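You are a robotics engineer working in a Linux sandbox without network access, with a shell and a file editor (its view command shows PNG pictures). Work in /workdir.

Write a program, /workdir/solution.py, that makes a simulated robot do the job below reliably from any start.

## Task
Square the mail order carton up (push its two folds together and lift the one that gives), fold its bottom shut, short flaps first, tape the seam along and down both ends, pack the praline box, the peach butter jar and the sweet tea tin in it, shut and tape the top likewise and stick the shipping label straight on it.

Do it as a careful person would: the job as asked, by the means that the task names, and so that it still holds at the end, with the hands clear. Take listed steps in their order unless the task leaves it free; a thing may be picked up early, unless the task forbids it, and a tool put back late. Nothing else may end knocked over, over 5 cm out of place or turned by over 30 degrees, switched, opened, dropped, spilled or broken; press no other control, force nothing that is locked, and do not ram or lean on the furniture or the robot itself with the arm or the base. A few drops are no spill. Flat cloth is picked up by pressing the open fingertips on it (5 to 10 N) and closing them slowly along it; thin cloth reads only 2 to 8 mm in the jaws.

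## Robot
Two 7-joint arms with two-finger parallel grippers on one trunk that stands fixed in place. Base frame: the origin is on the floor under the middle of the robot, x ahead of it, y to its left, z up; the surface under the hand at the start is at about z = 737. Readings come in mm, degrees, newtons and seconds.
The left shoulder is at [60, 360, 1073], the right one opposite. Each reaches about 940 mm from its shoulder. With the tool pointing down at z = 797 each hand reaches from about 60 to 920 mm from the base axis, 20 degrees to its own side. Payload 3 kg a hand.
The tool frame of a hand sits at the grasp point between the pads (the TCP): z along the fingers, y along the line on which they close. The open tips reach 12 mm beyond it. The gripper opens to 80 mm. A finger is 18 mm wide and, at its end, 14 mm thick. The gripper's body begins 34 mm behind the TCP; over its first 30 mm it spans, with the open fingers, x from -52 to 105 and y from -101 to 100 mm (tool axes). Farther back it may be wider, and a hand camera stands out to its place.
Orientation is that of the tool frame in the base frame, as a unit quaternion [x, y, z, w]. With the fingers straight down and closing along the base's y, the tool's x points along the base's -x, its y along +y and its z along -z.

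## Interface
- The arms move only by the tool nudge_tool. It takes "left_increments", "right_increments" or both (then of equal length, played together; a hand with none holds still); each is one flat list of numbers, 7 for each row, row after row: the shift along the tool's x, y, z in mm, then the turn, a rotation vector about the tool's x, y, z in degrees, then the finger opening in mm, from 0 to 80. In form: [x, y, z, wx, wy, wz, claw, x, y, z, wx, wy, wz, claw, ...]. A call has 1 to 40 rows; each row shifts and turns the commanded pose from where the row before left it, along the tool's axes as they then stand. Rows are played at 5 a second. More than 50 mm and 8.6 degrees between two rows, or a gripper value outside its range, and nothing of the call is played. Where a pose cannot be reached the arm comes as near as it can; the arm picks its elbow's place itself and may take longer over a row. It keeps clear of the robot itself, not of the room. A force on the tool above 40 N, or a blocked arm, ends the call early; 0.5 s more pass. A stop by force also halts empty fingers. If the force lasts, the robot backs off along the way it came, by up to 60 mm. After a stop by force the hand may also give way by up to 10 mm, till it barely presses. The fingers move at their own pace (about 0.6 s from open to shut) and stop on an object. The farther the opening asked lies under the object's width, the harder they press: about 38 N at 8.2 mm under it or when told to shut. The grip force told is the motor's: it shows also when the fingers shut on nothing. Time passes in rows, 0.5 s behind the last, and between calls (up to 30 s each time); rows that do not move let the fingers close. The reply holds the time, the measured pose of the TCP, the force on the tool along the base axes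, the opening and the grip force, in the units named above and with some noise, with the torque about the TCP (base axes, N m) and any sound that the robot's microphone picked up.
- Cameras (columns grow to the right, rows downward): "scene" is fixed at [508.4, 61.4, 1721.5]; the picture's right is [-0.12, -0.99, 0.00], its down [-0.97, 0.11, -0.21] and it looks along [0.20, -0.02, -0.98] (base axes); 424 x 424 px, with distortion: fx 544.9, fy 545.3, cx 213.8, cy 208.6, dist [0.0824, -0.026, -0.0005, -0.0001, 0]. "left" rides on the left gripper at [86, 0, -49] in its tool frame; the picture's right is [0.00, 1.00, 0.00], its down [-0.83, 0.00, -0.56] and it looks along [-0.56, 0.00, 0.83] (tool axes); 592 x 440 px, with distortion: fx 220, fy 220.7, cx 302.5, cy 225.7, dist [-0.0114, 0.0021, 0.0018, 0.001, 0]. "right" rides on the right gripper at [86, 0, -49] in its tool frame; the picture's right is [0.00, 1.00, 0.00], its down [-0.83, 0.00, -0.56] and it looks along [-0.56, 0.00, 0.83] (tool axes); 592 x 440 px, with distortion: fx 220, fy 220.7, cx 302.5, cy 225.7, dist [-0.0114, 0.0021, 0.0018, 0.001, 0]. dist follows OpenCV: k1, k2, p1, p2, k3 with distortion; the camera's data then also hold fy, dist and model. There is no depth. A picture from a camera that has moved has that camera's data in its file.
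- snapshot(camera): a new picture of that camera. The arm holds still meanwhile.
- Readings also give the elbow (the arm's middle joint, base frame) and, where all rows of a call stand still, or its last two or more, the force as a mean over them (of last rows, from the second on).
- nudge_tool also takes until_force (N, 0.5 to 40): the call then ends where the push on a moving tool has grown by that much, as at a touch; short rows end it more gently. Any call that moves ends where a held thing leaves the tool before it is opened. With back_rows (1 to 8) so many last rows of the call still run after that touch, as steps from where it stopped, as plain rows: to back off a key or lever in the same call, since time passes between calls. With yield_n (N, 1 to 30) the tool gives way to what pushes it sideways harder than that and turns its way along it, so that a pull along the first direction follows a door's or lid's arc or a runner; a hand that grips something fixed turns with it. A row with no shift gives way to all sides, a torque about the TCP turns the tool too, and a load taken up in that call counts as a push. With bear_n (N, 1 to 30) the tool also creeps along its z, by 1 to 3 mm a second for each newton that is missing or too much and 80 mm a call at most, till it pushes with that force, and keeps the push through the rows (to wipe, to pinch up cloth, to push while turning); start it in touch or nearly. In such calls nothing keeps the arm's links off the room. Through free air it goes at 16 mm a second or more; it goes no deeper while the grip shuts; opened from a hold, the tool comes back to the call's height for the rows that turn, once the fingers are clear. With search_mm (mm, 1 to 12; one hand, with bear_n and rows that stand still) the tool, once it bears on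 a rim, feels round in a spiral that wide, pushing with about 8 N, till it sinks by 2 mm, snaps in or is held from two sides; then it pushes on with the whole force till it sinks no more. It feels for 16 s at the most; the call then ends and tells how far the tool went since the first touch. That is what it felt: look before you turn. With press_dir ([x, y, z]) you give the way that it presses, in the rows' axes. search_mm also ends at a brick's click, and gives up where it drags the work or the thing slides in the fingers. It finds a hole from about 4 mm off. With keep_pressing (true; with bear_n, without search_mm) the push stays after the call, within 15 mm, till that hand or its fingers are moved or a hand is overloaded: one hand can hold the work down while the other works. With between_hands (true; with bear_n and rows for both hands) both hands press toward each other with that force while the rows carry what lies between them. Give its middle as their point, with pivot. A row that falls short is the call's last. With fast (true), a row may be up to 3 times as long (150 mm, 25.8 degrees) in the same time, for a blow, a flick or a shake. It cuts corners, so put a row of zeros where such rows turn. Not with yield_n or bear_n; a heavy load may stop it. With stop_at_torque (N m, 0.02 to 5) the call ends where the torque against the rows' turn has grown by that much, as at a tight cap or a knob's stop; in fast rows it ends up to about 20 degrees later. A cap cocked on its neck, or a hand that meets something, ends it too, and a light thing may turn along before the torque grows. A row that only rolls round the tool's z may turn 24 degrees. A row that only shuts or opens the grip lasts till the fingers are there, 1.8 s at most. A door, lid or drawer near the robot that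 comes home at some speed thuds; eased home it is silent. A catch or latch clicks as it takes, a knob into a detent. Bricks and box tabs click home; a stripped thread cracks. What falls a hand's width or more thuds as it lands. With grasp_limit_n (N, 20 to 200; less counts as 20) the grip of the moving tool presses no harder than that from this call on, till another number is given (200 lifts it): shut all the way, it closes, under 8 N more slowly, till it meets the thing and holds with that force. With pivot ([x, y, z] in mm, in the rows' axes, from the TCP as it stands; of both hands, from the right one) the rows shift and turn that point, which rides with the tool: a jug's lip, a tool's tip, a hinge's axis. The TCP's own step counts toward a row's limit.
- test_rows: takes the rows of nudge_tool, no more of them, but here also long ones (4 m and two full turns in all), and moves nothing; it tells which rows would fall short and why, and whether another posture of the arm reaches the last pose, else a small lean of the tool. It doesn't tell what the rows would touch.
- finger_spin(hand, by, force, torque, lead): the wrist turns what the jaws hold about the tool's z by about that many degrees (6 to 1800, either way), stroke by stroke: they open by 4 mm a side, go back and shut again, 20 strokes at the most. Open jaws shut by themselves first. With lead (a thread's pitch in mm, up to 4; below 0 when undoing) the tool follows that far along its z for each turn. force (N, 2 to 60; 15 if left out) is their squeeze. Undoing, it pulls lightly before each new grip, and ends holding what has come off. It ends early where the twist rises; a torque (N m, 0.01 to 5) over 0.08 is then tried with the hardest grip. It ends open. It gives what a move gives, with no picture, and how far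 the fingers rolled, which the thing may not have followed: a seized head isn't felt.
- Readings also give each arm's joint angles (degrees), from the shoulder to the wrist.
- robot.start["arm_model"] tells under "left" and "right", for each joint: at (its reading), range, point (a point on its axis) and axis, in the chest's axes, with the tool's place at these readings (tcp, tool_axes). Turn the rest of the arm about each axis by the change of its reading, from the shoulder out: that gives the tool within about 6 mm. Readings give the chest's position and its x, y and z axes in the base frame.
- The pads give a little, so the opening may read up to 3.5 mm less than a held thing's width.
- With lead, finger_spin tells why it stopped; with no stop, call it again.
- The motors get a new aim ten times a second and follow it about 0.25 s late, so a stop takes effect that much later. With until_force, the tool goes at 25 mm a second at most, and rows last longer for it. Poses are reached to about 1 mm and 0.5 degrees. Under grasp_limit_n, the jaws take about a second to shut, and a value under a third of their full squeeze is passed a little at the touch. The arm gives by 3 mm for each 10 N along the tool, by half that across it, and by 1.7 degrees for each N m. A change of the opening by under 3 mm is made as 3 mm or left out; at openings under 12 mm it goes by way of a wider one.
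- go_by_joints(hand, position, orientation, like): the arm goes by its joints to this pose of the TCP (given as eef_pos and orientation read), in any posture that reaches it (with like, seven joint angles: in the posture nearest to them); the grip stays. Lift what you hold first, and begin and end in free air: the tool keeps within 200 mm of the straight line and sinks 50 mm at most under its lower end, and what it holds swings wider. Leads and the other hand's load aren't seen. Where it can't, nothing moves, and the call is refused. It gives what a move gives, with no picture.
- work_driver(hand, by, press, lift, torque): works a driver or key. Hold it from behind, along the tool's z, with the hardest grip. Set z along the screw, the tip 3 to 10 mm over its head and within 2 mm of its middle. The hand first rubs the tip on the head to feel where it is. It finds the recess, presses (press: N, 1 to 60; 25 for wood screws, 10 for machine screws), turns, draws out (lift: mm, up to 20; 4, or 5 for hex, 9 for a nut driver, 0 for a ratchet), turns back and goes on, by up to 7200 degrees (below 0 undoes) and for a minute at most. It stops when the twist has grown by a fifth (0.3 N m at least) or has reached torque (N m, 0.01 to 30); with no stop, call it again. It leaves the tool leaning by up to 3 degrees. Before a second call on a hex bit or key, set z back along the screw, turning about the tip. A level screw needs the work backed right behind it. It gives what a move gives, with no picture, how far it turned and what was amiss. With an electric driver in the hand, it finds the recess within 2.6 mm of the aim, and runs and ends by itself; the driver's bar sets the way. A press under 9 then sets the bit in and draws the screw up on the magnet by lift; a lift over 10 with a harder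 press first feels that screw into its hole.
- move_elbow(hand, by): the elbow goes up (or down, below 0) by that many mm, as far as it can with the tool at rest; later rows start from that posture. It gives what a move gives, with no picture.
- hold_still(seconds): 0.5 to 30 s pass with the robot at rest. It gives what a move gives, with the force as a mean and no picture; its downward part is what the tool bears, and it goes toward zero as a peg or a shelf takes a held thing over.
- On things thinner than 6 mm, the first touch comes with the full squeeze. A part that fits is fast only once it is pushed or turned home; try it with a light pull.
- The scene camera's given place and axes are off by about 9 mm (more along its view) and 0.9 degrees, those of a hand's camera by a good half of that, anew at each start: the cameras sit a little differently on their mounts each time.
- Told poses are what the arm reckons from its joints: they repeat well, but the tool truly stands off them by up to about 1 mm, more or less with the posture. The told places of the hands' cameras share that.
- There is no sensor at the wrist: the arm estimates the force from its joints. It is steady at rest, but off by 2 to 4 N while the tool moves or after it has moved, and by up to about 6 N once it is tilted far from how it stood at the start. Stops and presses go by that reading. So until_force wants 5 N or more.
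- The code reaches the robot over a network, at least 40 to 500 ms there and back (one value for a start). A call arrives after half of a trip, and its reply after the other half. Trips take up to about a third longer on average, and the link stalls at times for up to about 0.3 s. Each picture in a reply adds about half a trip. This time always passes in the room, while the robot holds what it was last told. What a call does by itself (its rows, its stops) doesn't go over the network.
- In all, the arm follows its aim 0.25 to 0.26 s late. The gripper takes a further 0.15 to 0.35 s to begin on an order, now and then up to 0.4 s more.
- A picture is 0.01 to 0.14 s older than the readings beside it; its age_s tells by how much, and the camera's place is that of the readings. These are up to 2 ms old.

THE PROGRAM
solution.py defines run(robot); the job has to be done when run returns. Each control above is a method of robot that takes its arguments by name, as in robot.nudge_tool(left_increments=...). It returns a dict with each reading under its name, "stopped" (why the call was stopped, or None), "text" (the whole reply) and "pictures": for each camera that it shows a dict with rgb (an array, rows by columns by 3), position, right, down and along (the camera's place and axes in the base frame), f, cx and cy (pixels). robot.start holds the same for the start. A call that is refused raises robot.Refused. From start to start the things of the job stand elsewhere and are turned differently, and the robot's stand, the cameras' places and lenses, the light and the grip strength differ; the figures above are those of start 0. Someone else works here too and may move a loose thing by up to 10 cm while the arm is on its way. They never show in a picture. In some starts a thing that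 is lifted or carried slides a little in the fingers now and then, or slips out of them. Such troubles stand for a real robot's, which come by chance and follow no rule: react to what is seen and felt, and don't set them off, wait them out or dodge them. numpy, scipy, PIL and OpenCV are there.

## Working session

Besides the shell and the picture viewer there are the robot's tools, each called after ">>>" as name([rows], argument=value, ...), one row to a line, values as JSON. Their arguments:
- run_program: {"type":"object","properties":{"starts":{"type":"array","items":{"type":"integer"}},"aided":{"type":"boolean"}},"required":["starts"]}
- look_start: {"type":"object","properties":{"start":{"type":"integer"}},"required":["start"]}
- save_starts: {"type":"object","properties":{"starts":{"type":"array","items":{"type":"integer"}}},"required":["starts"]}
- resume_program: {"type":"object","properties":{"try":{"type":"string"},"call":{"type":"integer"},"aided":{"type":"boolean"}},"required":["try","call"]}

Start 0 reads:
time_s: 0.0
left_eef_pos: [522.0, 242.5, 1023.7]
left_orientation: [0.0, 1.0, 0.0, 0.0]
left_contact_force: [0.0, 0.0, 0.0]
left_ft_torque: [0.0, 0.0, 0.0]
left_grip_width: 80.1
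left_grip_force: 0.1
left_joint angles: [8.3, -8.8, 5.9, 136.1, 1.1, 52.7, 13.4]
left_elbow: [91.2, 347.1, 1398.2]
right_eef_pos: [630.1, -199.8, 1040.1]
right_orientation: [-0.001, 1.0, 0.0, 0.001]
right_contact_force: [0.0, 0.0, 0.0]
right_ft_torque: [0.0, 0.0, 0.0]
right_grip_width: 80.1
right_grip_force: 0.1
right_joint angles: [11.6, 9.1, 4.3, 111.6, -0.9, 59.2, 16.2]
right_elbow: [188.0, -327.9, 1371.9]
chest position: [0.1, 0.1, 1073.1]
chest axes: [[1.0, 0.0, 0.0], [0.0, 1.0, 0.0], [0.0, 0.0, 1.0]]
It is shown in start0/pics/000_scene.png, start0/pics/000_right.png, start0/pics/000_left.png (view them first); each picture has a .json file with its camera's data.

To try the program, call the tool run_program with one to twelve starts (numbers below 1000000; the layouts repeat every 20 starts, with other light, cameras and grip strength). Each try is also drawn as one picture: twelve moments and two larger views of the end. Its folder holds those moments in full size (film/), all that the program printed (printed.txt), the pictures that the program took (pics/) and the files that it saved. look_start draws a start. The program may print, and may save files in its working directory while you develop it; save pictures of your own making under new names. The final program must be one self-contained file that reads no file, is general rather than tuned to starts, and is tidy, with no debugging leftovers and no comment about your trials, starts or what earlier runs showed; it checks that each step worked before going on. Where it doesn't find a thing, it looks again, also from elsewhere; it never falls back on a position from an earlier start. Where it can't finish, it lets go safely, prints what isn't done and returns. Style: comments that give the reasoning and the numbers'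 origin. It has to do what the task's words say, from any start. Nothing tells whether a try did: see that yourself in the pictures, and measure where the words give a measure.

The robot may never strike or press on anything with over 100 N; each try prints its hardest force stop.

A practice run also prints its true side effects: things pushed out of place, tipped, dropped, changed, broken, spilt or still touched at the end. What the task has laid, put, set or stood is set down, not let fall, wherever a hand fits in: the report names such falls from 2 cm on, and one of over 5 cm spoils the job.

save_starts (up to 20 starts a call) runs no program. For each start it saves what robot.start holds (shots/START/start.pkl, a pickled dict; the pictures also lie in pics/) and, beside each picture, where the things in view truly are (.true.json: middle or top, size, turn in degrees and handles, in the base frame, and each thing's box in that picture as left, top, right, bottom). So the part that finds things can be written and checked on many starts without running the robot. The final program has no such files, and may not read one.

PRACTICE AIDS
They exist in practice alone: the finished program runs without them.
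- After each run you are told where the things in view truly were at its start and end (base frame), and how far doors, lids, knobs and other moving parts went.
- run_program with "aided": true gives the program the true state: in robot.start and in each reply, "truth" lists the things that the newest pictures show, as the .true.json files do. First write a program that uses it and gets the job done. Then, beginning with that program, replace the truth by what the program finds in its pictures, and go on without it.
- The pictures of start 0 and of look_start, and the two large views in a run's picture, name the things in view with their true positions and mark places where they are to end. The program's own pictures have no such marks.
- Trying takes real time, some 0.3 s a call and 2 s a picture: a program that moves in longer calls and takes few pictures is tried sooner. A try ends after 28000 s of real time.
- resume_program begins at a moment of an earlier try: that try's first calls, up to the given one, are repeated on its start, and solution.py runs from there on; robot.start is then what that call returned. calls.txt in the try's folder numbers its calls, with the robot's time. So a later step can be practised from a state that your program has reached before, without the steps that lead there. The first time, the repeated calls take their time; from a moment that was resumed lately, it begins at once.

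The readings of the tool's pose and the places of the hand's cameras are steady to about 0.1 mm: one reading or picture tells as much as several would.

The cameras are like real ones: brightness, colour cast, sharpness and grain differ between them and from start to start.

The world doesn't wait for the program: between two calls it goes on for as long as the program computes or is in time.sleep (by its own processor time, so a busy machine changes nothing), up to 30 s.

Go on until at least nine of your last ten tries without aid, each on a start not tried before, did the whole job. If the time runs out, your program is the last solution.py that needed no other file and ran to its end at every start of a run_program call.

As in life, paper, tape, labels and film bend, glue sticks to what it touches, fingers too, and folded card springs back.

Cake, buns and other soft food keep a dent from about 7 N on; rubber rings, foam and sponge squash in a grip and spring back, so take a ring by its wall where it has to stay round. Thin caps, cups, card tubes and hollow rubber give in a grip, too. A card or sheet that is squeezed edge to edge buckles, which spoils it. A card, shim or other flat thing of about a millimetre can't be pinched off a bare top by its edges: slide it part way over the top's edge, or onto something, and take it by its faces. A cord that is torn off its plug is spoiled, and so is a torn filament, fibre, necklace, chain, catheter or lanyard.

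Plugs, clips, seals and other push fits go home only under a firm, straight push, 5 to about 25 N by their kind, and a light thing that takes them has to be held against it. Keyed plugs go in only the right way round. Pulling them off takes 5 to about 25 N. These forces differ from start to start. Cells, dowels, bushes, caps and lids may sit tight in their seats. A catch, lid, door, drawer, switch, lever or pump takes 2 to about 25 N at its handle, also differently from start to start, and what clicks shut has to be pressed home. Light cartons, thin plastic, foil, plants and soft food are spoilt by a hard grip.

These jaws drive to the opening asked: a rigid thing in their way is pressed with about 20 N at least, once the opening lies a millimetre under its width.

```bash
cd /workdir; ls -laR . | head -50; cat start0/pics/*.json; nproc; free -g; python3 -V
```

```text
.:
total 16
drwxr-xr-x  4 agent agent 4096 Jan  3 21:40 .
drwxr-xr-x 22 root  root  4096 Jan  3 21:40 ..
drwxr-xr-x  2 agent agent 4096 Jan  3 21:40 pics
drwxr-xr-x  3 agent agent 4096 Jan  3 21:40 start0

./pics:
total 8
drwxr-xr-x 2 agent agent 4096 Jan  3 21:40 .
drwxr-xr-x 4 agent agent 4096 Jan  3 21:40 ..

./start0:
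total 12
drwxr-xr-x 3 agent agent 4096 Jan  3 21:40 .
drwxr-xr-x 4 agent agent 4096 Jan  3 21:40 ..
drwxr-xr-x 2 agent agent 4096 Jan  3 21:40 pics

./start0/pics:
total 1008
drwxr-xr-x 2 agent agent   4096 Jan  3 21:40 .
drwxr-xr-x 3 agent agent   4096 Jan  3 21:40 ..
-rw-r--r-- 1 agent agent    271 Jan  1  1970 000_left.json
-rw-r--r-- 1 agent agent 378159 Jan  1  1970 000_left.png
-rw-r--r-- 1 agent agent    273 Jan  1  1970 000_right.json
-rw-r--r-- 1 agent agent 373459 Jan  1  1970 000_right.png
-rw-r--r-- 1 agent agent    274 Jan  1  1970 000_scene.json
-rw-r--r-- 1 agent agent 251617 Jan  1  1970 000_scene.png
{"position": [436.2, 243.2, 1073.2], "right": [0.001, 1.0, -0.0005], "down": [0.8267, -0.0006, 0.5627], "along": [0.5627, -0.0009, -0.8267], "f": 220.0, "cx": 302.5, "cy": 225.7, "fy": 220.7, "dist": [-0.0114, 0.0021, 0.0018, 0.001, 0], "model": "radial", "age_s": 0.043}{"position": [543.1, -201.2, 1089.6], "right": [-0.0005, 1.0, -0.0008], "down": [0.8259, 0.0009, 0.5638], "along": [0.5638, -0.0003, -0.8259], "f": 220.0, "cx": 302.5, "cy": 225.7, "fy": 220.7, "dist": [-0.0114, 0.0021, 0.0018, 0.001, 0], "model": "radial", "age_s": 0.048}{"position": [508.4, 61.4, 1721.5], "right": [-0.1166, -0.9932, 0.0], "down": [-0.9718, 0.1141, -0.2063], "along": [0.2049, -0.024, -0.9785], "f": 544.9, "cx": 213.8, "cy": 208.6, "fy": 545.3, "dist": [0.0824, -0.026, -0.0005, -0.0001, 0], "model": "radial", "age_s": 0.036}2
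               total        used        free      shared  buff/cache   available
Mem:               3           0           3           0           0           3
Swap:              0           0           0
Python 3.13.15
```

View /workdir/start0/pics/000_scene.png

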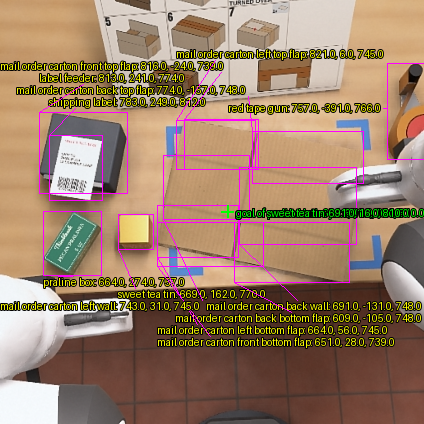

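View /workdir/start0/pics/000_right.png

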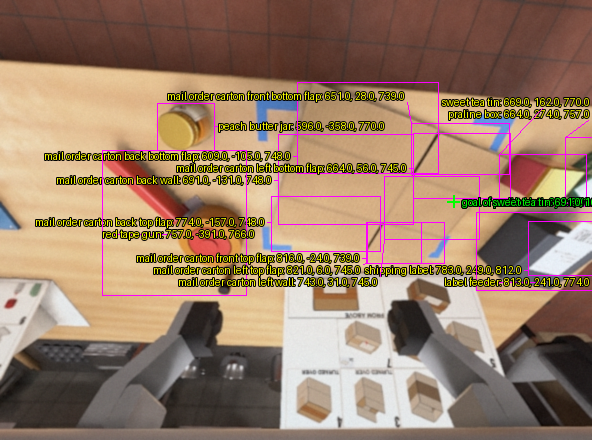

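View /workdir/start0/pics/000_left.png

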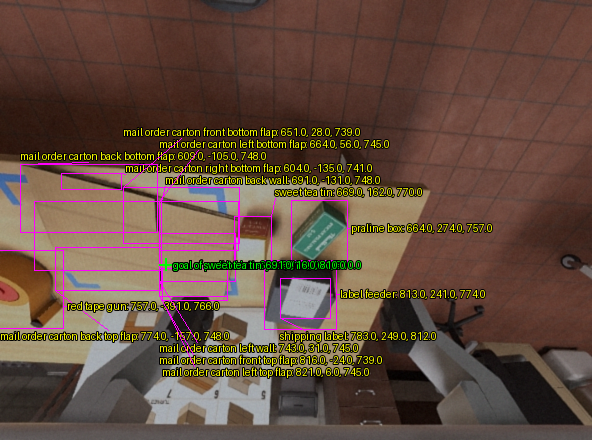

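>>> save_starts(starts=[0,1,2,3,4,5,6,7,8,9,10,11,12,13,14,15,16,17,18,19])

```text
shots/0: start.pkl, pics/000_scene.true.json, pics/000_right.true.json, pics/000_left.true.json
shots/1: start.pkl, pics/000_scene.true.json, pics/000_right.true.json, pics/000_left.true.json
shots/2: start.pkl, pics/000_scene.true.json, pics/000_right.true.json, pics/000_left.true.json
shots/3: start.pkl, pics/000_scene.true.json, pics/000_right.true.json, pics/000_left.true.json
shots/4: start.pkl, pics/000_scene.true.json, pics/000_right.true.json, pics/000_left.true.json
shots/5: start.pkl, pics/000_scene.true.json, pics/000_right.true.json, pics/000_left.true.json
shots/6: start.pkl, pics/000_scene.true.json, pics/000_right.true.json, pics/000_left.true.json
shots/7: start.pkl, pics/000_scene.true.json, pics/000_right.true.json, pics/000_left.true.json
shots/8: start.pkl, pics/000_scene.true.json, pics/000_right.true.json, pics/000_left.true.json
shots/9: start.pkl, pics/000_scene.true.json, pics/000_right.true.json, pics/000_left.true.json
shots/10: start.pkl, pics/000_scene.true.json, pics/000_right.true.json, pics/000_left.true.json
shots/11: start.pkl, pics/000_scene.true.json, pics/000_right.true.json, pics/000_left.true.json
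shots/12: start.pkl, pics/000_scene.true.json, pics/000_right.true.json, pics/000_left.true.json
shots/13: start.pkl, pics/000_scene.true.json, pics/000_right.true.json, pics/000_left.true.json
shots/14: start.pkl, pics/000_scene.true.json, pics/000_right.true.json, pics/000_left.true.json
shots/15: start.pkl, pics/000_scene.true.json, pics/000_right.true.json, pics/000_left.true.json
shots/16: start.pkl, pics/000_scene.true.json, pics/000_right.true.json, pics/000_left.true.json
shots/17: start.pkl, pics/000_scene.true.json, pics/000_right.true.json, pics/000_left.true.json
shots/18: start.pkl, pics/000_scene.true.json, pics/000_right.true.json, pics/000_left.true.json
shots/19: start.pkl, pics/000_scene.true.json, pics/000_right.true.json, pics/000_left.true.json
```

```bash
cd /workdir; ls -la shots/0 shots/0/pics; cat shots/0/pics/000_scene.true.json; echo; echo; cat shots/0/pics/000_right.true.json; python3 -c "
import pickle,pprint
s=pickle.load(open('shots/0/start.pkl','rb'))
for k,v in s.items():
    if k=='pictures':
        for c,p in v.items(): print(c,{a:(b if a!='rgb' else b.shape) for a,b in p.items()})
    else: pprint.pprint((k,v),width=200)
"; pip list 2>/dev/null
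```

```text
shots/0:
total 2072
drwxr-xr-x  3 agent agent    4096 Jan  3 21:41 .
drwxr-xr-x 22 agent agent    4096 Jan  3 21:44 ..
drwxr-xr-x  2 agent agent    4096 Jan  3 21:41 pics
-rw-r--r--  1 agent agent 2107200 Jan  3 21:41 start.pkl

shots/0/pics:
total 984
drwxr-xr-x 2 agent agent   4096 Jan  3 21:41 .
drwxr-xr-x 3 agent agent   4096 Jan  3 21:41 ..
-rw-r--r-- 1 agent agent    271 Jan  1  1970 000_left.json
-rw-r--r-- 1 agent agent 372052 Jan  1  1970 000_left.png
-rw-r--r-- 1 agent agent   3437 Jan  1  1970 000_left.true.json
-rw-r--r-- 1 agent agent    273 Jan  1  1970 000_right.json
-rw-r--r-- 1 agent agent 360702 Jan  1  1970 000_right.png
-rw-r--r-- 1 agent agent   3442 Jan  1  1970 000_right.true.json
-rw-r--r-- 1 agent agent    274 Jan  1  1970 000_scene.json
-rw-r--r-- 1 agent agent 233739 Jan  1  1970 000_scene.png
-rw-r--r-- 1 agent agent   3410 Jan  1  1970 000_scene.true.json
{"time_s": 0.0, "things": [{"name": "praline box", "centre": [664.0, 274.0, 757.0], "size": [95.0, 50.0, 40.0], "yaw": -36.0, "tilt": 0, "foot_top_z": [737.0, 777.0], "box": [43, 211, 101, 275]}, {"name": "mail order carton inside", "top": [691.0, 16.0, 810.0], "size": [188.0, 128.0], "yaw": -108.0}, {"name": "peach butter jar", "centre": [596.0, -358.0, 770.0], "size": [52.0, 52.0, 66.0], "yaw": -73.0, "tilt": 0, "foot_top_z": [737.0, 803.0]}, {"name": "sweet tea tin", "centre": [669.0, 162.0, 770.0], "size": [51.0, 51.0, 67.0], "yaw": 84.0, "tilt": 0, "foot_top_z": [737.0, 804.0], "box": [118, 214, 153, 249]}, {"name": "shipping label", "centre": [783.0, 249.0, 812.0], "size": [68.0, 104.0, 0.0], "yaw": -105.0, "tilt": 0, "foot_top_z": [811.0, 813.0], "box": [49, 135, 102, 200]}, {"name": "mail order carton back wall", "centre": [691.0, -131.0, 748.0], "moves": "turns", "axis":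 [-0.95, 0.3, 0.0], "pivot": [661.0, -227.0, 746.0], "now": 178.0, "shut_open": [90.0, 0.0], "box": [239, 167, 356, 244]}, {"name": "mail order carton right bottom flap", "centre": [604.0, -135.0, 741.0], "handles": [[585.0, -106.0, 740.0]], "moves": "turns", "axis": [0.3, 0.95, -0.03], "pivot": [638.0, -146.0, 741.0], "now": -0.0, "shut_open": [90.0, 0.0]}, {"name": "mail order carton back bottom flap", "centre": [609.0, -105.0, 748.0], "handles": [[573.0, -128.0, 748.0]], "moves": "turns", "axis": [-0.3, -0.95, 0.0], "pivot": [643.0, -116.0, 748.0], "now": 0.0, "shut_open": [90.0, 0.0], "box": [234, 222, 349, 282]}, {"name": "mail order carton back top flap", "centre": [774.0, -157.0, 748.0], "handles": [[800.0, -166.0, 748.0]], "moves": "turns", "axis": [0.3, 0.95, 0.0], "pivot": [740.0, -147.0, 748.0], "now": 0.0, "shut_open": [90.0, 0.0], "box": [252, 131, 363, 183]}, {"name": "red tape gun", "centre": [757.0, -391.0, 766.0], "size": [307.0, 125.0, 58.0], "yaw": 30.0, "tilt": 0, "foot_top_z": [737.0, 795.0], "handles": [[685.0, -452.0, 766.0]], "box": [387, 63, 432, 159]}, {"name": "mail order carton left bottom flap", "centre": [664.0, 56.0, 745.0], "handles": [[632.0, 43.0, 746.0]], "moves": "turns", "axis": [-0.3, -0.95, 0.03], "pivot": [698.0, 45.0, 745.0], "now": 0.0, "shut_open": [90.0, 0.0], "box": [157, 205, 238, 257]}, {"name": "mail order carton front bottom flap", "centre": [651.0, 28.0, 739.0], "handles": [[635.0, 67.0, 739.0]], "moves": "turns", "axis": [0.3, 0.95, 0.0], "pivot": [686.0, 17.0, 739.0], "now": 0.0, "shut_open": [90.0, 0.0], "box": [157, 222, 263, 266]}, {"name": "label feeder", "centre": [813.0, 241.0, 774.0], "size": [120.0, 118.0, 75.0], "yaw": -105.0, "tilt": 0, "foot_top_z": [737.0, 812.0], "box": [39, 112, 127, 193]}, {"name": "mail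 order carton left wall", "centre": [743.0, 31.0, 745.0], "moves": "turns", "axis": [-0.95, 0.3, 0.0], "pivot": [722.0, -36.0, 746.0], "now": 2.0, "shut_open": [90.0, 0.0], "box": [163, 155, 249, 219]}, {"name": "mail order carton front top flap", "centre": [816.0, -24.0, 739.0], "handles": [[842.0, -32.0, 739.0]], "moves": "turns", "axis": [-0.3, -0.95, 0.0], "pivot": [782.0, -13.0, 739.0], "now": 0.0, "shut_open": [90.0, 0.0], "box": [184, 119, 258, 169]}, {"name": "mail order carton left top flap", "centre": [821.0, 6.0, 745.0], "handles": [[847.0, -2.0, 745.0]], "moves": "turns", "axis": [0.3, 0.95, -0.03], "pivot": [787.0, 17.0, 745.0], "now": 0.0, "shut_open": [90.0, 0.0], "box": [176, 120, 255, 169]}]}

{"time_s": 0.0, "things": [{"name": "praline box", "centre": [664.0, 274.0, 757.0], "size": [95.0, 50.0, 40.0], "yaw": -36.0, "tilt": 0, "foot_top_z": [737.0, 777.0], "box": [565, 137, 611, 206]}, {"name": "mail order carton inside", "top": [691.0, 16.0, 810.0], "size": [188.0, 128.0], "yaw": -108.0}, {"name": "peach butter jar", "centre": [596.0, -358.0, 770.0], "size": [52.0, 52.0, 66.0], "yaw": -73.0, "tilt": 0, "foot_top_z": [737.0, 803.0], "box": [157, 103, 214, 150]}, {"name": "sweet tea tin", "centre": [669.0, 162.0, 770.0], "size": [51.0, 51.0, 67.0], "yaw": 84.0, "tilt": 0, "foot_top_z": [737.0, 804.0], "box": [499, 154, 586, 203]}, {"name": "shipping label", "centre": [783.0, 249.0, 812.0], "size": [68.0, 104.0, 0.0], "yaw": -105.0, "tilt": 0, "foot_top_z": [811.0, 813.0], "box": [528, 221, 611, 275]}, {"name": "mail order carton back wall", "centre": [691.0, -131.0, 748.0], "moves": "turns", "axis": [-0.95, 0.3, 0.0], "pivot": [661.0, -227.0, 746.0], "now": 178.0, "shut_open": [90.0, 0.0], "box": [278, 134, 413, 224]}, {"name": "mail order carton right bottom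 flap", "centre": [604.0, -135.0, 741.0], "handles": [[585.0, -106.0, 740.0]], "moves": "turns", "axis": [0.3, 0.95, -0.03], "pivot": [638.0, -146.0, 741.0], "now": -0.0, "shut_open": [90.0, 0.0]}, {"name": "mail order carton back bottom flap", "centre": [609.0, -105.0, 748.0], "handles": [[573.0, -128.0, 748.0]], "moves": "turns", "axis": [-0.3, -0.95, 0.0], "pivot": [643.0, -116.0, 748.0], "now": 0.0, "shut_open": [90.0, 0.0], "box": [297, 82, 438, 173]}, {"name": "mail order carton back top flap", "centre": [774.0, -157.0, 748.0], "handles": [[800.0, -166.0, 748.0]], "moves": "turns", "axis": [0.3, 0.95, 0.0], "pivot": [740.0, -147.0, 748.0], "now": 0.0, "shut_open": [90.0, 0.0], "box": [271, 196, 380, 251]}, {"name": "red tape gun", "centre": [757.0, -391.0, 766.0], "size": [307.0, 125.0, 58.0], "yaw": 30.0, "tilt": 0, "foot_top_z": [737.0, 795.0], "handles": [[685.0, -452.0, 766.0]], "box": [102, 150, 246, 295]}, {"name": "mail order carton left bottom flap", "centre": [664.0, 56.0, 745.0], "handles": [[632.0, 43.0, 746.0]], "moves": "turns", "axis": [-0.3, -0.95, 0.03], "pivot": [698.0, 45.0, 745.0], "now": 0.0, "shut_open": [90.0, 0.0], "box": [413, 133, 510, 198]}, {"name": "mail order carton front bottom flap", "centre": [651.0, 28.0, 739.0], "handles": [[635.0, 67.0, 739.0]], "moves": "turns", "axis": [0.3, 0.95, 0.0], "pivot": [686.0, 17.0, 739.0], "now": 0.0, "shut_open": [90.0, 0.0], "box": [411, 123, 509, 174]}, {"name": "label feeder", "centre": [813.0, 241.0, 774.0], "size": [120.0, 118.0, 75.0], "yaw": -105.0, "tilt": 0, "foot_top_z": [737.0, 812.0], "box": [476, 212, 608, 290]}, {"name": "mail order carton left wall", "centre": [743.0, 31.0, 745.0], "moves": "turns", "axis": [-0.95, 0.3, 0.0], "pivot": [722.0, -36.0, 746.0], "now": 2.0, "shut_open": [90.0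, 0.0], "box": [384, 176, 479, 239]}, {"name": "mail order carton front top flap", "centre": [816.0, -24.0, 739.0], "handles": [[842.0, -32.0, 739.0]], "moves": "turns", "axis": [-0.3, -0.95, 0.0], "pivot": [782.0, -13.0, 739.0], "now": 0.0, "shut_open": [90.0, 0.0], "box": [366, 222, 421, 263]}, {"name": "mail order carton left top flap", "centre": [821.0, 6.0, 745.0], "handles": [[847.0, -2.0, 745.0]], "moves": "turns", "axis": [0.3, 0.95, -0.03], "pivot": [787.0, 17.0, 745.0], "now": 0.0, "shut_open": [90.0, 0.0], "box": [367, 222, 444, 263]}]}('stopped', None)
('text',
 'time_s: 0.0\n'
 'left_eef_pos: [522.0, 242.5, 1023.7]\n'
 'left_orientation: [0.0, 1.0, 0.0, 0.0]\n'
 'left_contact_force: [0.0, 0.0, 0.0]\n'
 'left_ft_torque: [0.0, 0.0, 0.0]\n'
 'left_grip_width: 80.1\n'
 'left_grip_force: 0.1\n'
 'left_joint angles: [8.3, -8.8, 5.9, 136.1, 1.1, 52.7, 13.4]\n'
 'left_elbow: [91.2, 347.1, 1398.2]\n'
 'right_eef_pos: [630.1, -199.8, 1040.1]\n'
 'right_orientation: [-0.001, 1.0, 0.0, 0.001]\n'
 'right_contact_force: [0.0, 0.0, 0.0]\n'
 'right_ft_torque: [0.0, 0.0, 0.0]\n'
 'right_grip_width: 80.1\n'
 'right_grip_force: 0.1\n'
 'right_joint angles: [11.6, 9.1, 4.3, 111.6, -0.9, 59.2, 16.2]\n'
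 'right_elbow: [188.0, -327.9, 1371.9]\n'
 'chest position: [0.1, 0.1, 1073.1]\n'
 'chest axes: [[1.0, 0.0, 0.0], [0.0, 1.0, 0.0], [0.0, 0.0, 1.0]]')
('time_s', 0.0)
('left_eef_pos', [522.0, 242.5, 1023.7])
('left_orientation', [0.0, 1.0, 0.0, 0.0])
('left_contact_force', [0.0, 0.0, 0.0])
('left_ft_torque', [0.0, 0.0, 0.0])
('left_grip_width', 80.1)
('left_grip_force', 0.1)
('left_joint angles', [8.3, -8.8, 5.9, 136.1, 1.1, 52.7, 13.4])
('left_elbow', [91.2, 347.1, 1398.2])
('right_eef_pos', [630.1, -199.8, 1040.1])
('right_orientation', [-0.001, 1.0, 0.0, 0.001])
('right_contact_force', [0.0, 0.0, 0.0])
('right_ft_torque', [0.0, 0.0, 0.0])
('right_grip_width', 80.1)
('right_grip_force', 0.1)
('right_joint angles', [11.6, 9.1, 4.3, 111.6, -0.9, 59.2, 16.2])
('right_elbow', [188.0, -327.9, 1371.9])
('chest position', [0.1, 0.1, 1073.1])
('chest axes', [[1.0, 0.0, 0.0], [0.0, 1.0, 0.0], [0.0, 0.0, 1.0]])
scene {'position': array([ 508.4,   61.4, 1721.5]), 'right': array([-0.1166, -0.9932,  0.    ]), 'down': array([-0.9718,  0.1141, -0.2063]), 'along': array([ 0.2049, -0.024 , -0.9785]), 'f': 544.9, 'cx': 213.8, 'cy': 208.6, 'fy': 545.3, 'dist': array([ 0.0824, -0.026 , -0.0005, -0.0001,  0.    ]), 'model': 'radial', 'age_s': 0.036, 'rgb': (424, 424, 3)}
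right {'position': array([ 543.1, -201.2, 1089.6]), 'right': array([-5.e-04,  1.e+00, -8.e-04]), 'down': array([0.8259, 0.0009, 0.5638]), 'along': array([ 5.638e-01, -3.000e-04, -8.259e-01]), 'f': 220.0, 'cx': 302.5, 'cy': 225.7, 'fy': 220.7, 'dist': array([-0.0114,  0.0021,  0.0018,  0.001 ,  0.    ]), 'model': 'radial', 'age_s': 0.048, 'rgb': (440, 592, 3)}
left {'position': array([ 436.2,  243.2, 1073.2]), 'right': array([ 1.e-03,  1.e+00, -5.e-04]), 'down': array([ 8.267e-01, -6.000e-04,  5.627e-01]), 'along': array([ 0.5627, -0.0009, -0.8267]), 'f': 220.0, 'cx': 302.5, 'cy': 225.7, 'fy': 220.7, 'dist': array([-0.0114,  0.0021,  0.0018,  0.001 ,  0.    ]), 'model': 'radial', 'age_s': 0.043, 'rgb': (440, 592, 3)}
('arm_model',
 {'left': {'at': [8.29, -8.84, 5.88, 136.11, 1.14, 52.69, 13.39],
           'axis': [[0.0, 0.0, -1.0], [0.1443, 0.9895, 0.0], [0.152, -0.0222, -0.9881], [0.2436, 0.9697, 0.0157], [-0.7737, 0.1845, 0.6061], [0.2319, 0.9727, -0.0001], [0.0, 0.0002, 1.0]],
           'point': [[60.0, 360.0, 0.0], [60.0, 360.0, 0.0], [12.0, 367.0, 312.2], [91.0, 346.9, 324.9], [436.3, 262.9, 157.7], [436.3, 262.9, 157.7], [521.9, 242.5, 50.7]],
           'range': [[-164.0, 164.0], [-99.0, 99.0], [-164.0, 164.0], [6.0, 174.0], [-164.0, 164.0], [-33.0, 179.0], [-209.0, 119.0]],
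           'slides': [False, False, False, False, False, False, False],
           'tcp': [521.9, 242.5, -49.3],
           'tool_axes': [[-1.0, 0.0003, 0.0], [0.0003, 1.0, -0.0002], [0.0, -0.0002, -1.0]]},
  'right': {'at': [11.57, 9.14, 4.34, 111.58, -0.87, 59.25, 16.22],
            'axis': [[0.0, 0.0, 1.0], [-0.2006, 0.9797, 0.0], [0.1557, 0.0319, 0.9873], [-0.2733, 0.9619, 0.012], [0.8255, 0.2409, -0.5104], [-0.2808, 0.9598, -0.0011], [0.0013, -0.0008, -1.0]],
            'point': [[60.0, -360.0, 0.0], [60.0, -360.0, 0.0], [109.2, -349.9, 312.0], [187.5, -327.5, 298.9], [545.2, -224.3, 173.9], [545.2, -224.3, 173.9], [629.8, -199.7, 66.9]],
            'range': [[-164.0, 164.0], [-99.0, 99.0], [-164.0, 164.0], [6.0, 174.0], [-164.0, 164.0], [-33.0, 179.0], [-209.0, 119.0]],
            'slides': [False, False, False, False, False, False, False],
            'tcp': [630.0, -199.8, -33.1],
            'tool_axes': [[-1.0, -0.0014, -0.0013], [-0.0014, 1.0, -0.0008], [0.0013, -0.0008, -1.0]]}})
```

```bash
cd /workdir; mkdir -p tmp tools; python3 -c "
import numpy,scipy,cv2,PIL; print(numpy.__version__,scipy.__version__,cv2.__version__,PIL.__version__)
try:
    import matplotlib; print('mpl')
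except Exception as e: print(e)
try:
    import mujoco; print('mujoco')
except Exception as e: print(e)
"
python3 -c "
from PIL import Image
for g in range(2):
    W=Image.new('RGB',(424*4,424*3))
    for i in range(12):
        s=g*12+i
        if s<20: W.paste(Image.open(f'shots/{s}/pics/000_scene.png').resize((424,424)),(424*(i%4),424*(i//4)))
    W.save(f'tmp/all{g}.png')
Image.open('shots/0/pics/000_scene.png').resize((1272,1272),Image.LANCZOS).save('tmp/a.png')
Image.open('shots/0/pics/000_right.png').resize((592*2,880),Image.LANCZOS).rotate(180).save('tmp/b.png')
"
```

```text
2.3.5 1.16.1 4.12.0 12.3.0
No module named 'matplotlib'
mujoco
```

View /workdir/tmp/all0.png

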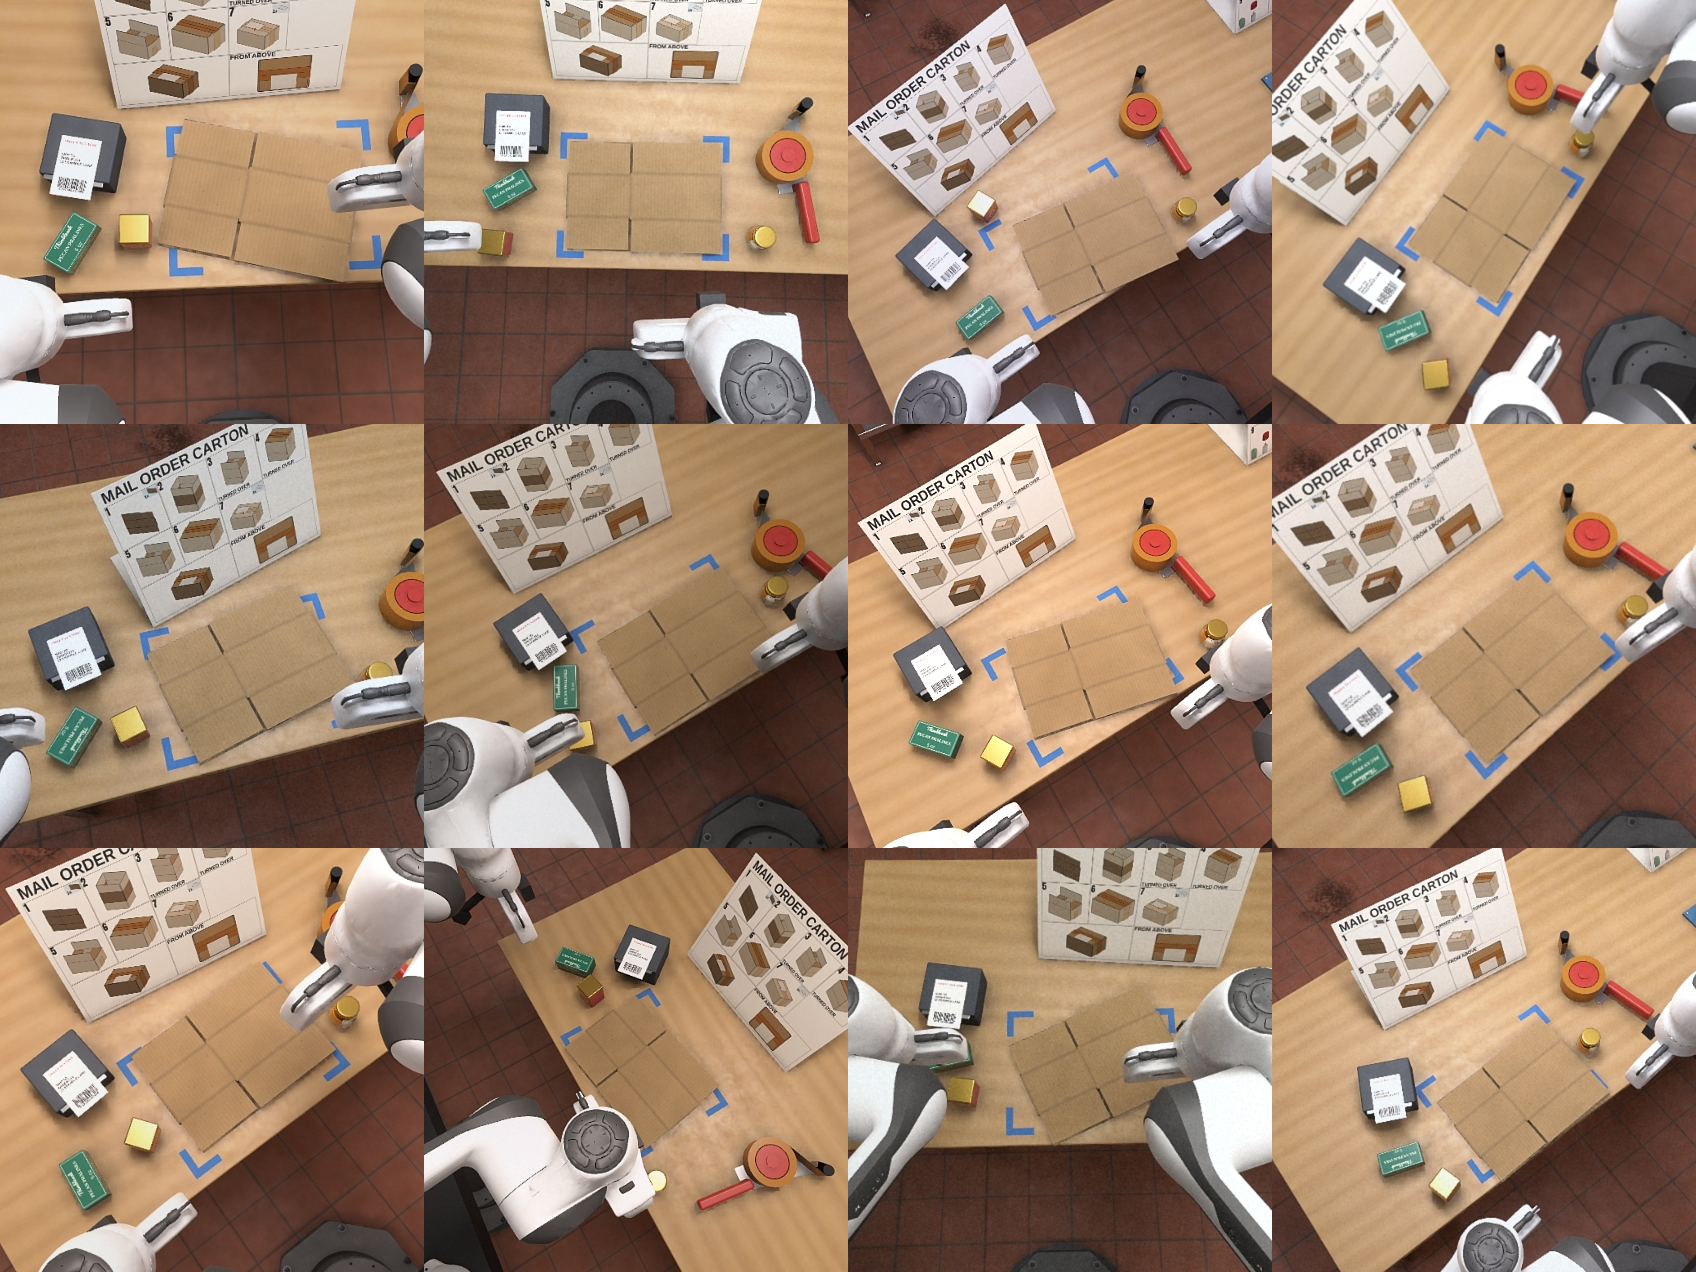

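View /workdir/tmp/all1.png

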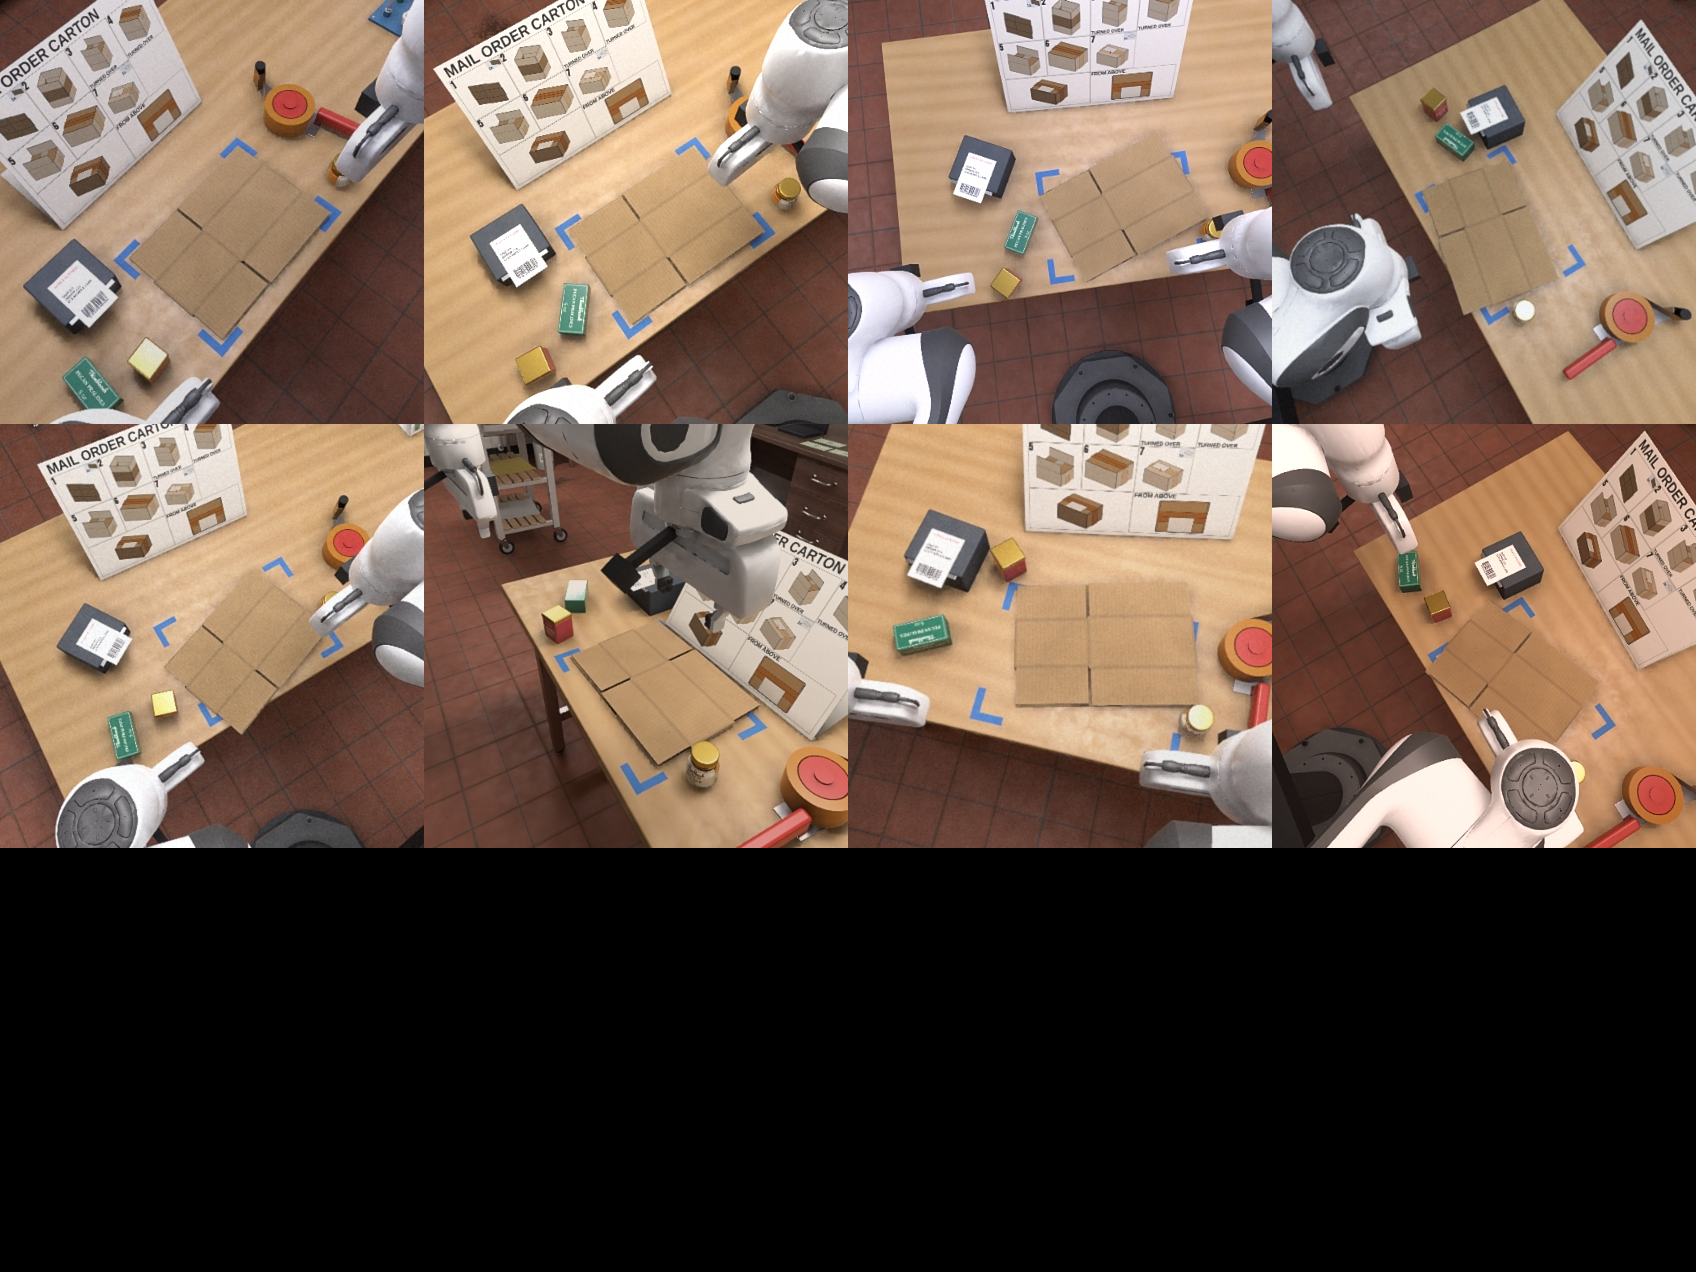

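View /workdir/tmp/b.png

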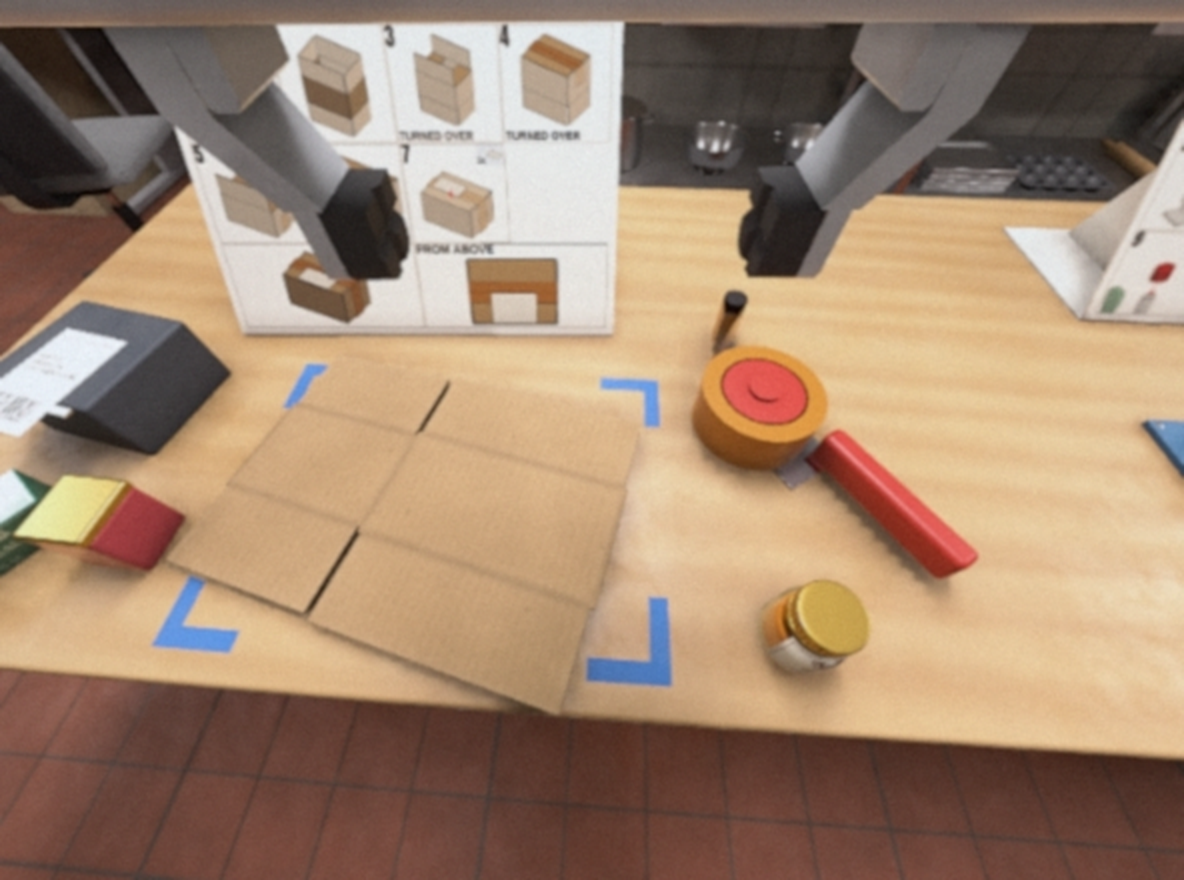

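```bash
cd /workdir; cat > tools/tab.py <<'E'
import json,pickle,numpy as np
def truth(s):
    T={}
    for c in ('scene','left','right'):
        for t in json.load(open(f'shots/{s}/pics/000_{c}.true.json'))['things']: T[t['name'].replace('mail order carton ','')]=t
    return T
if __name__=='__main__':
  for s in range(20):
    T=truth(s); st=pickle.load(open(f'shots/{s}/start.pkl','rb'))
    print('==',s,st['left_eef_pos'],st['right_eef_pos'],st['chest position'],st['pictures']['scene']['position'],st['pictures']['scene']['rgb'].shape,st['pictures']['left']['rgb'].shape,st['pictures']['left']['f'])
    o=''
    for n,t in T.items():
        if 'size' in t: o+=f"{n.split()[-1]}{[int(x) for x in t.get('centre',t.get('top'))]}{[int(x) for x in t['size']]}y{t['yaw']:.0f} "
    print(o.replace(', ',','))
    print('   ',T['left wall']['now'],T['left wall']['pivot'],T['back wall']['pivot'], T['praline box']['foot_top_z'], np.round(np.linalg.norm(np.subtract(T['back top flap']['pivot'],T['back bottom flap']['pivot'])),1),np.round(np.linalg.norm(np.subtract(T['back top flap']['centre'],T['back bottom flap']['centre'])),1))
E
python3 tools/tab.py
```

```text
== 0 [522.0, 242.5, 1023.7] [630.1, -199.8, 1040.1] [0.1, 0.1, 1073.1] [ 508.4   61.4 1721.5] (424, 424, 3) (440, 592, 3) 220.0
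box[664,274,757][95,50,40]y-36 inside[691,16,810][188,128]y-108 jar[596,-358,770][52,52,66]y-73 tin[669,162,770][51,51,67]y84 label[783,249,812][68,104,0]y-105 gun[757,-391,766][307,125,58]y30 feeder[813,241,774][120,118,75]y-105 
    2.0 [722.0, -36.0, 746.0] [661.0, -227.0, 746.0] [737.0, 777.0] 101.8 173.0
== 1 [615.4, 207.0, 1072.0] [477.9, -192.0, 1073.2] [-0.0, 0.1, 1073.0] [ 590.6  -97.1 1716.6] (424, 424, 3) (440, 592, 3) 220.0
carton[709,-55,744][200,101,4]y-94 box[729,164,763][95,50,40]y-61 inside[665,-52,816][188,128]y-94 jar[605,-369,776][52,52,66]y-84 tin[617,191,776][51,51,67]y-99 label[832,143,818][68,104,0]y-94 feeder[863,141,780][120,118,75]y-94 
    2.0 [707.0, -95.0, 751.0] [694.0, -295.0, 751.0] [743.0, 783.0] 101.2 172.4
== 2 [565.9, 311.3, 1059.2] [540.6, -168.8, 1079.2] [-0.0, -0.2, 1073.1] [ 549.   166.3 1807.1] (424, 424, 3) (440, 592, 3) 220.0
carton[701,49,742][200,101,4]y-100 box[691,300,760][95,50,40]y-85 inside[657,57,813][188,128]y-100 jar[626,-241,773][52,52,66]y-58 tin[908,158,773][51,51,67]y-66 label[835,303,815][68,104,0]y-77 feeder[865,310,777][120,118,75]y-77 
    2.0 [694.0, 10.0, 749.0] [657.0, -187.0, 749.0] [740.0, 780.0] 100.8 171.8
== 3 [519.3, 261.3, 1035.3] [658.1, -227.5, 1032.3] [-0.1, -0.1, 1073.0] [ 592.9  204.9 1694.4] (424, 424, 3) (440, 592, 3) 220.0
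carton[730,55,732][200,101,4]y-87 box[730,305,750][95,50,40]y59 inside[686,52,804][188,128]y-87 jar[663,-269,763][52,52,66]y-77 tin[623,329,764][51,51,67]y-46 label[829,266,805][68,104,0]y-87 gun[805,-328,759][307,125,58]y13 feeder[860,267,768][120,118,75]y-87 
    2.0 [732.0, 15.0, 739.0] [743.0, -185.0, 739.0] [730.0, 770.0] 101.2 172.3
== 4 [571.8, 358.4, 983.6] [508.7, -191.1, 1091.7] [-0.1, 0.0, 1073.0] [ 384.8   61.  1709.9] (424, 424, 3) (440, 592, 3) 220.0
carton[676,11,739][200,101,4]y-72 box[616,284,757][95,50,40]y143 inside[634,-3,811][188,128]y-72 jar[633,-285,770][52,52,66]y-60 tin[613,180,771][51,51,67]y-162 label[749,266,812][68,104,0]y-74 feeder[779,274,775][120,118,75]y-74 Traceback (most recent call last):
  File "/workdir/tools/tab.py", line 15, in <module>
    print('   ',T['left wall']['now'],T['left wall']['pivot'],T['back wall']['pivot'], T['praline box']['foot_top_z'], np.round(np.linalg.norm(np.subtract(T['back top flap']['pivot'],T['back bottom flap']['pivot'])),1),np.round(np.linalg.norm(np.subtract(T['back top flap']['centre'],T['back bottom flap']['centre'])),1))
                                                                                                                                                           ~^^^^^^^^^^^^^^^^^
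KeyError: 'back top flap'
```

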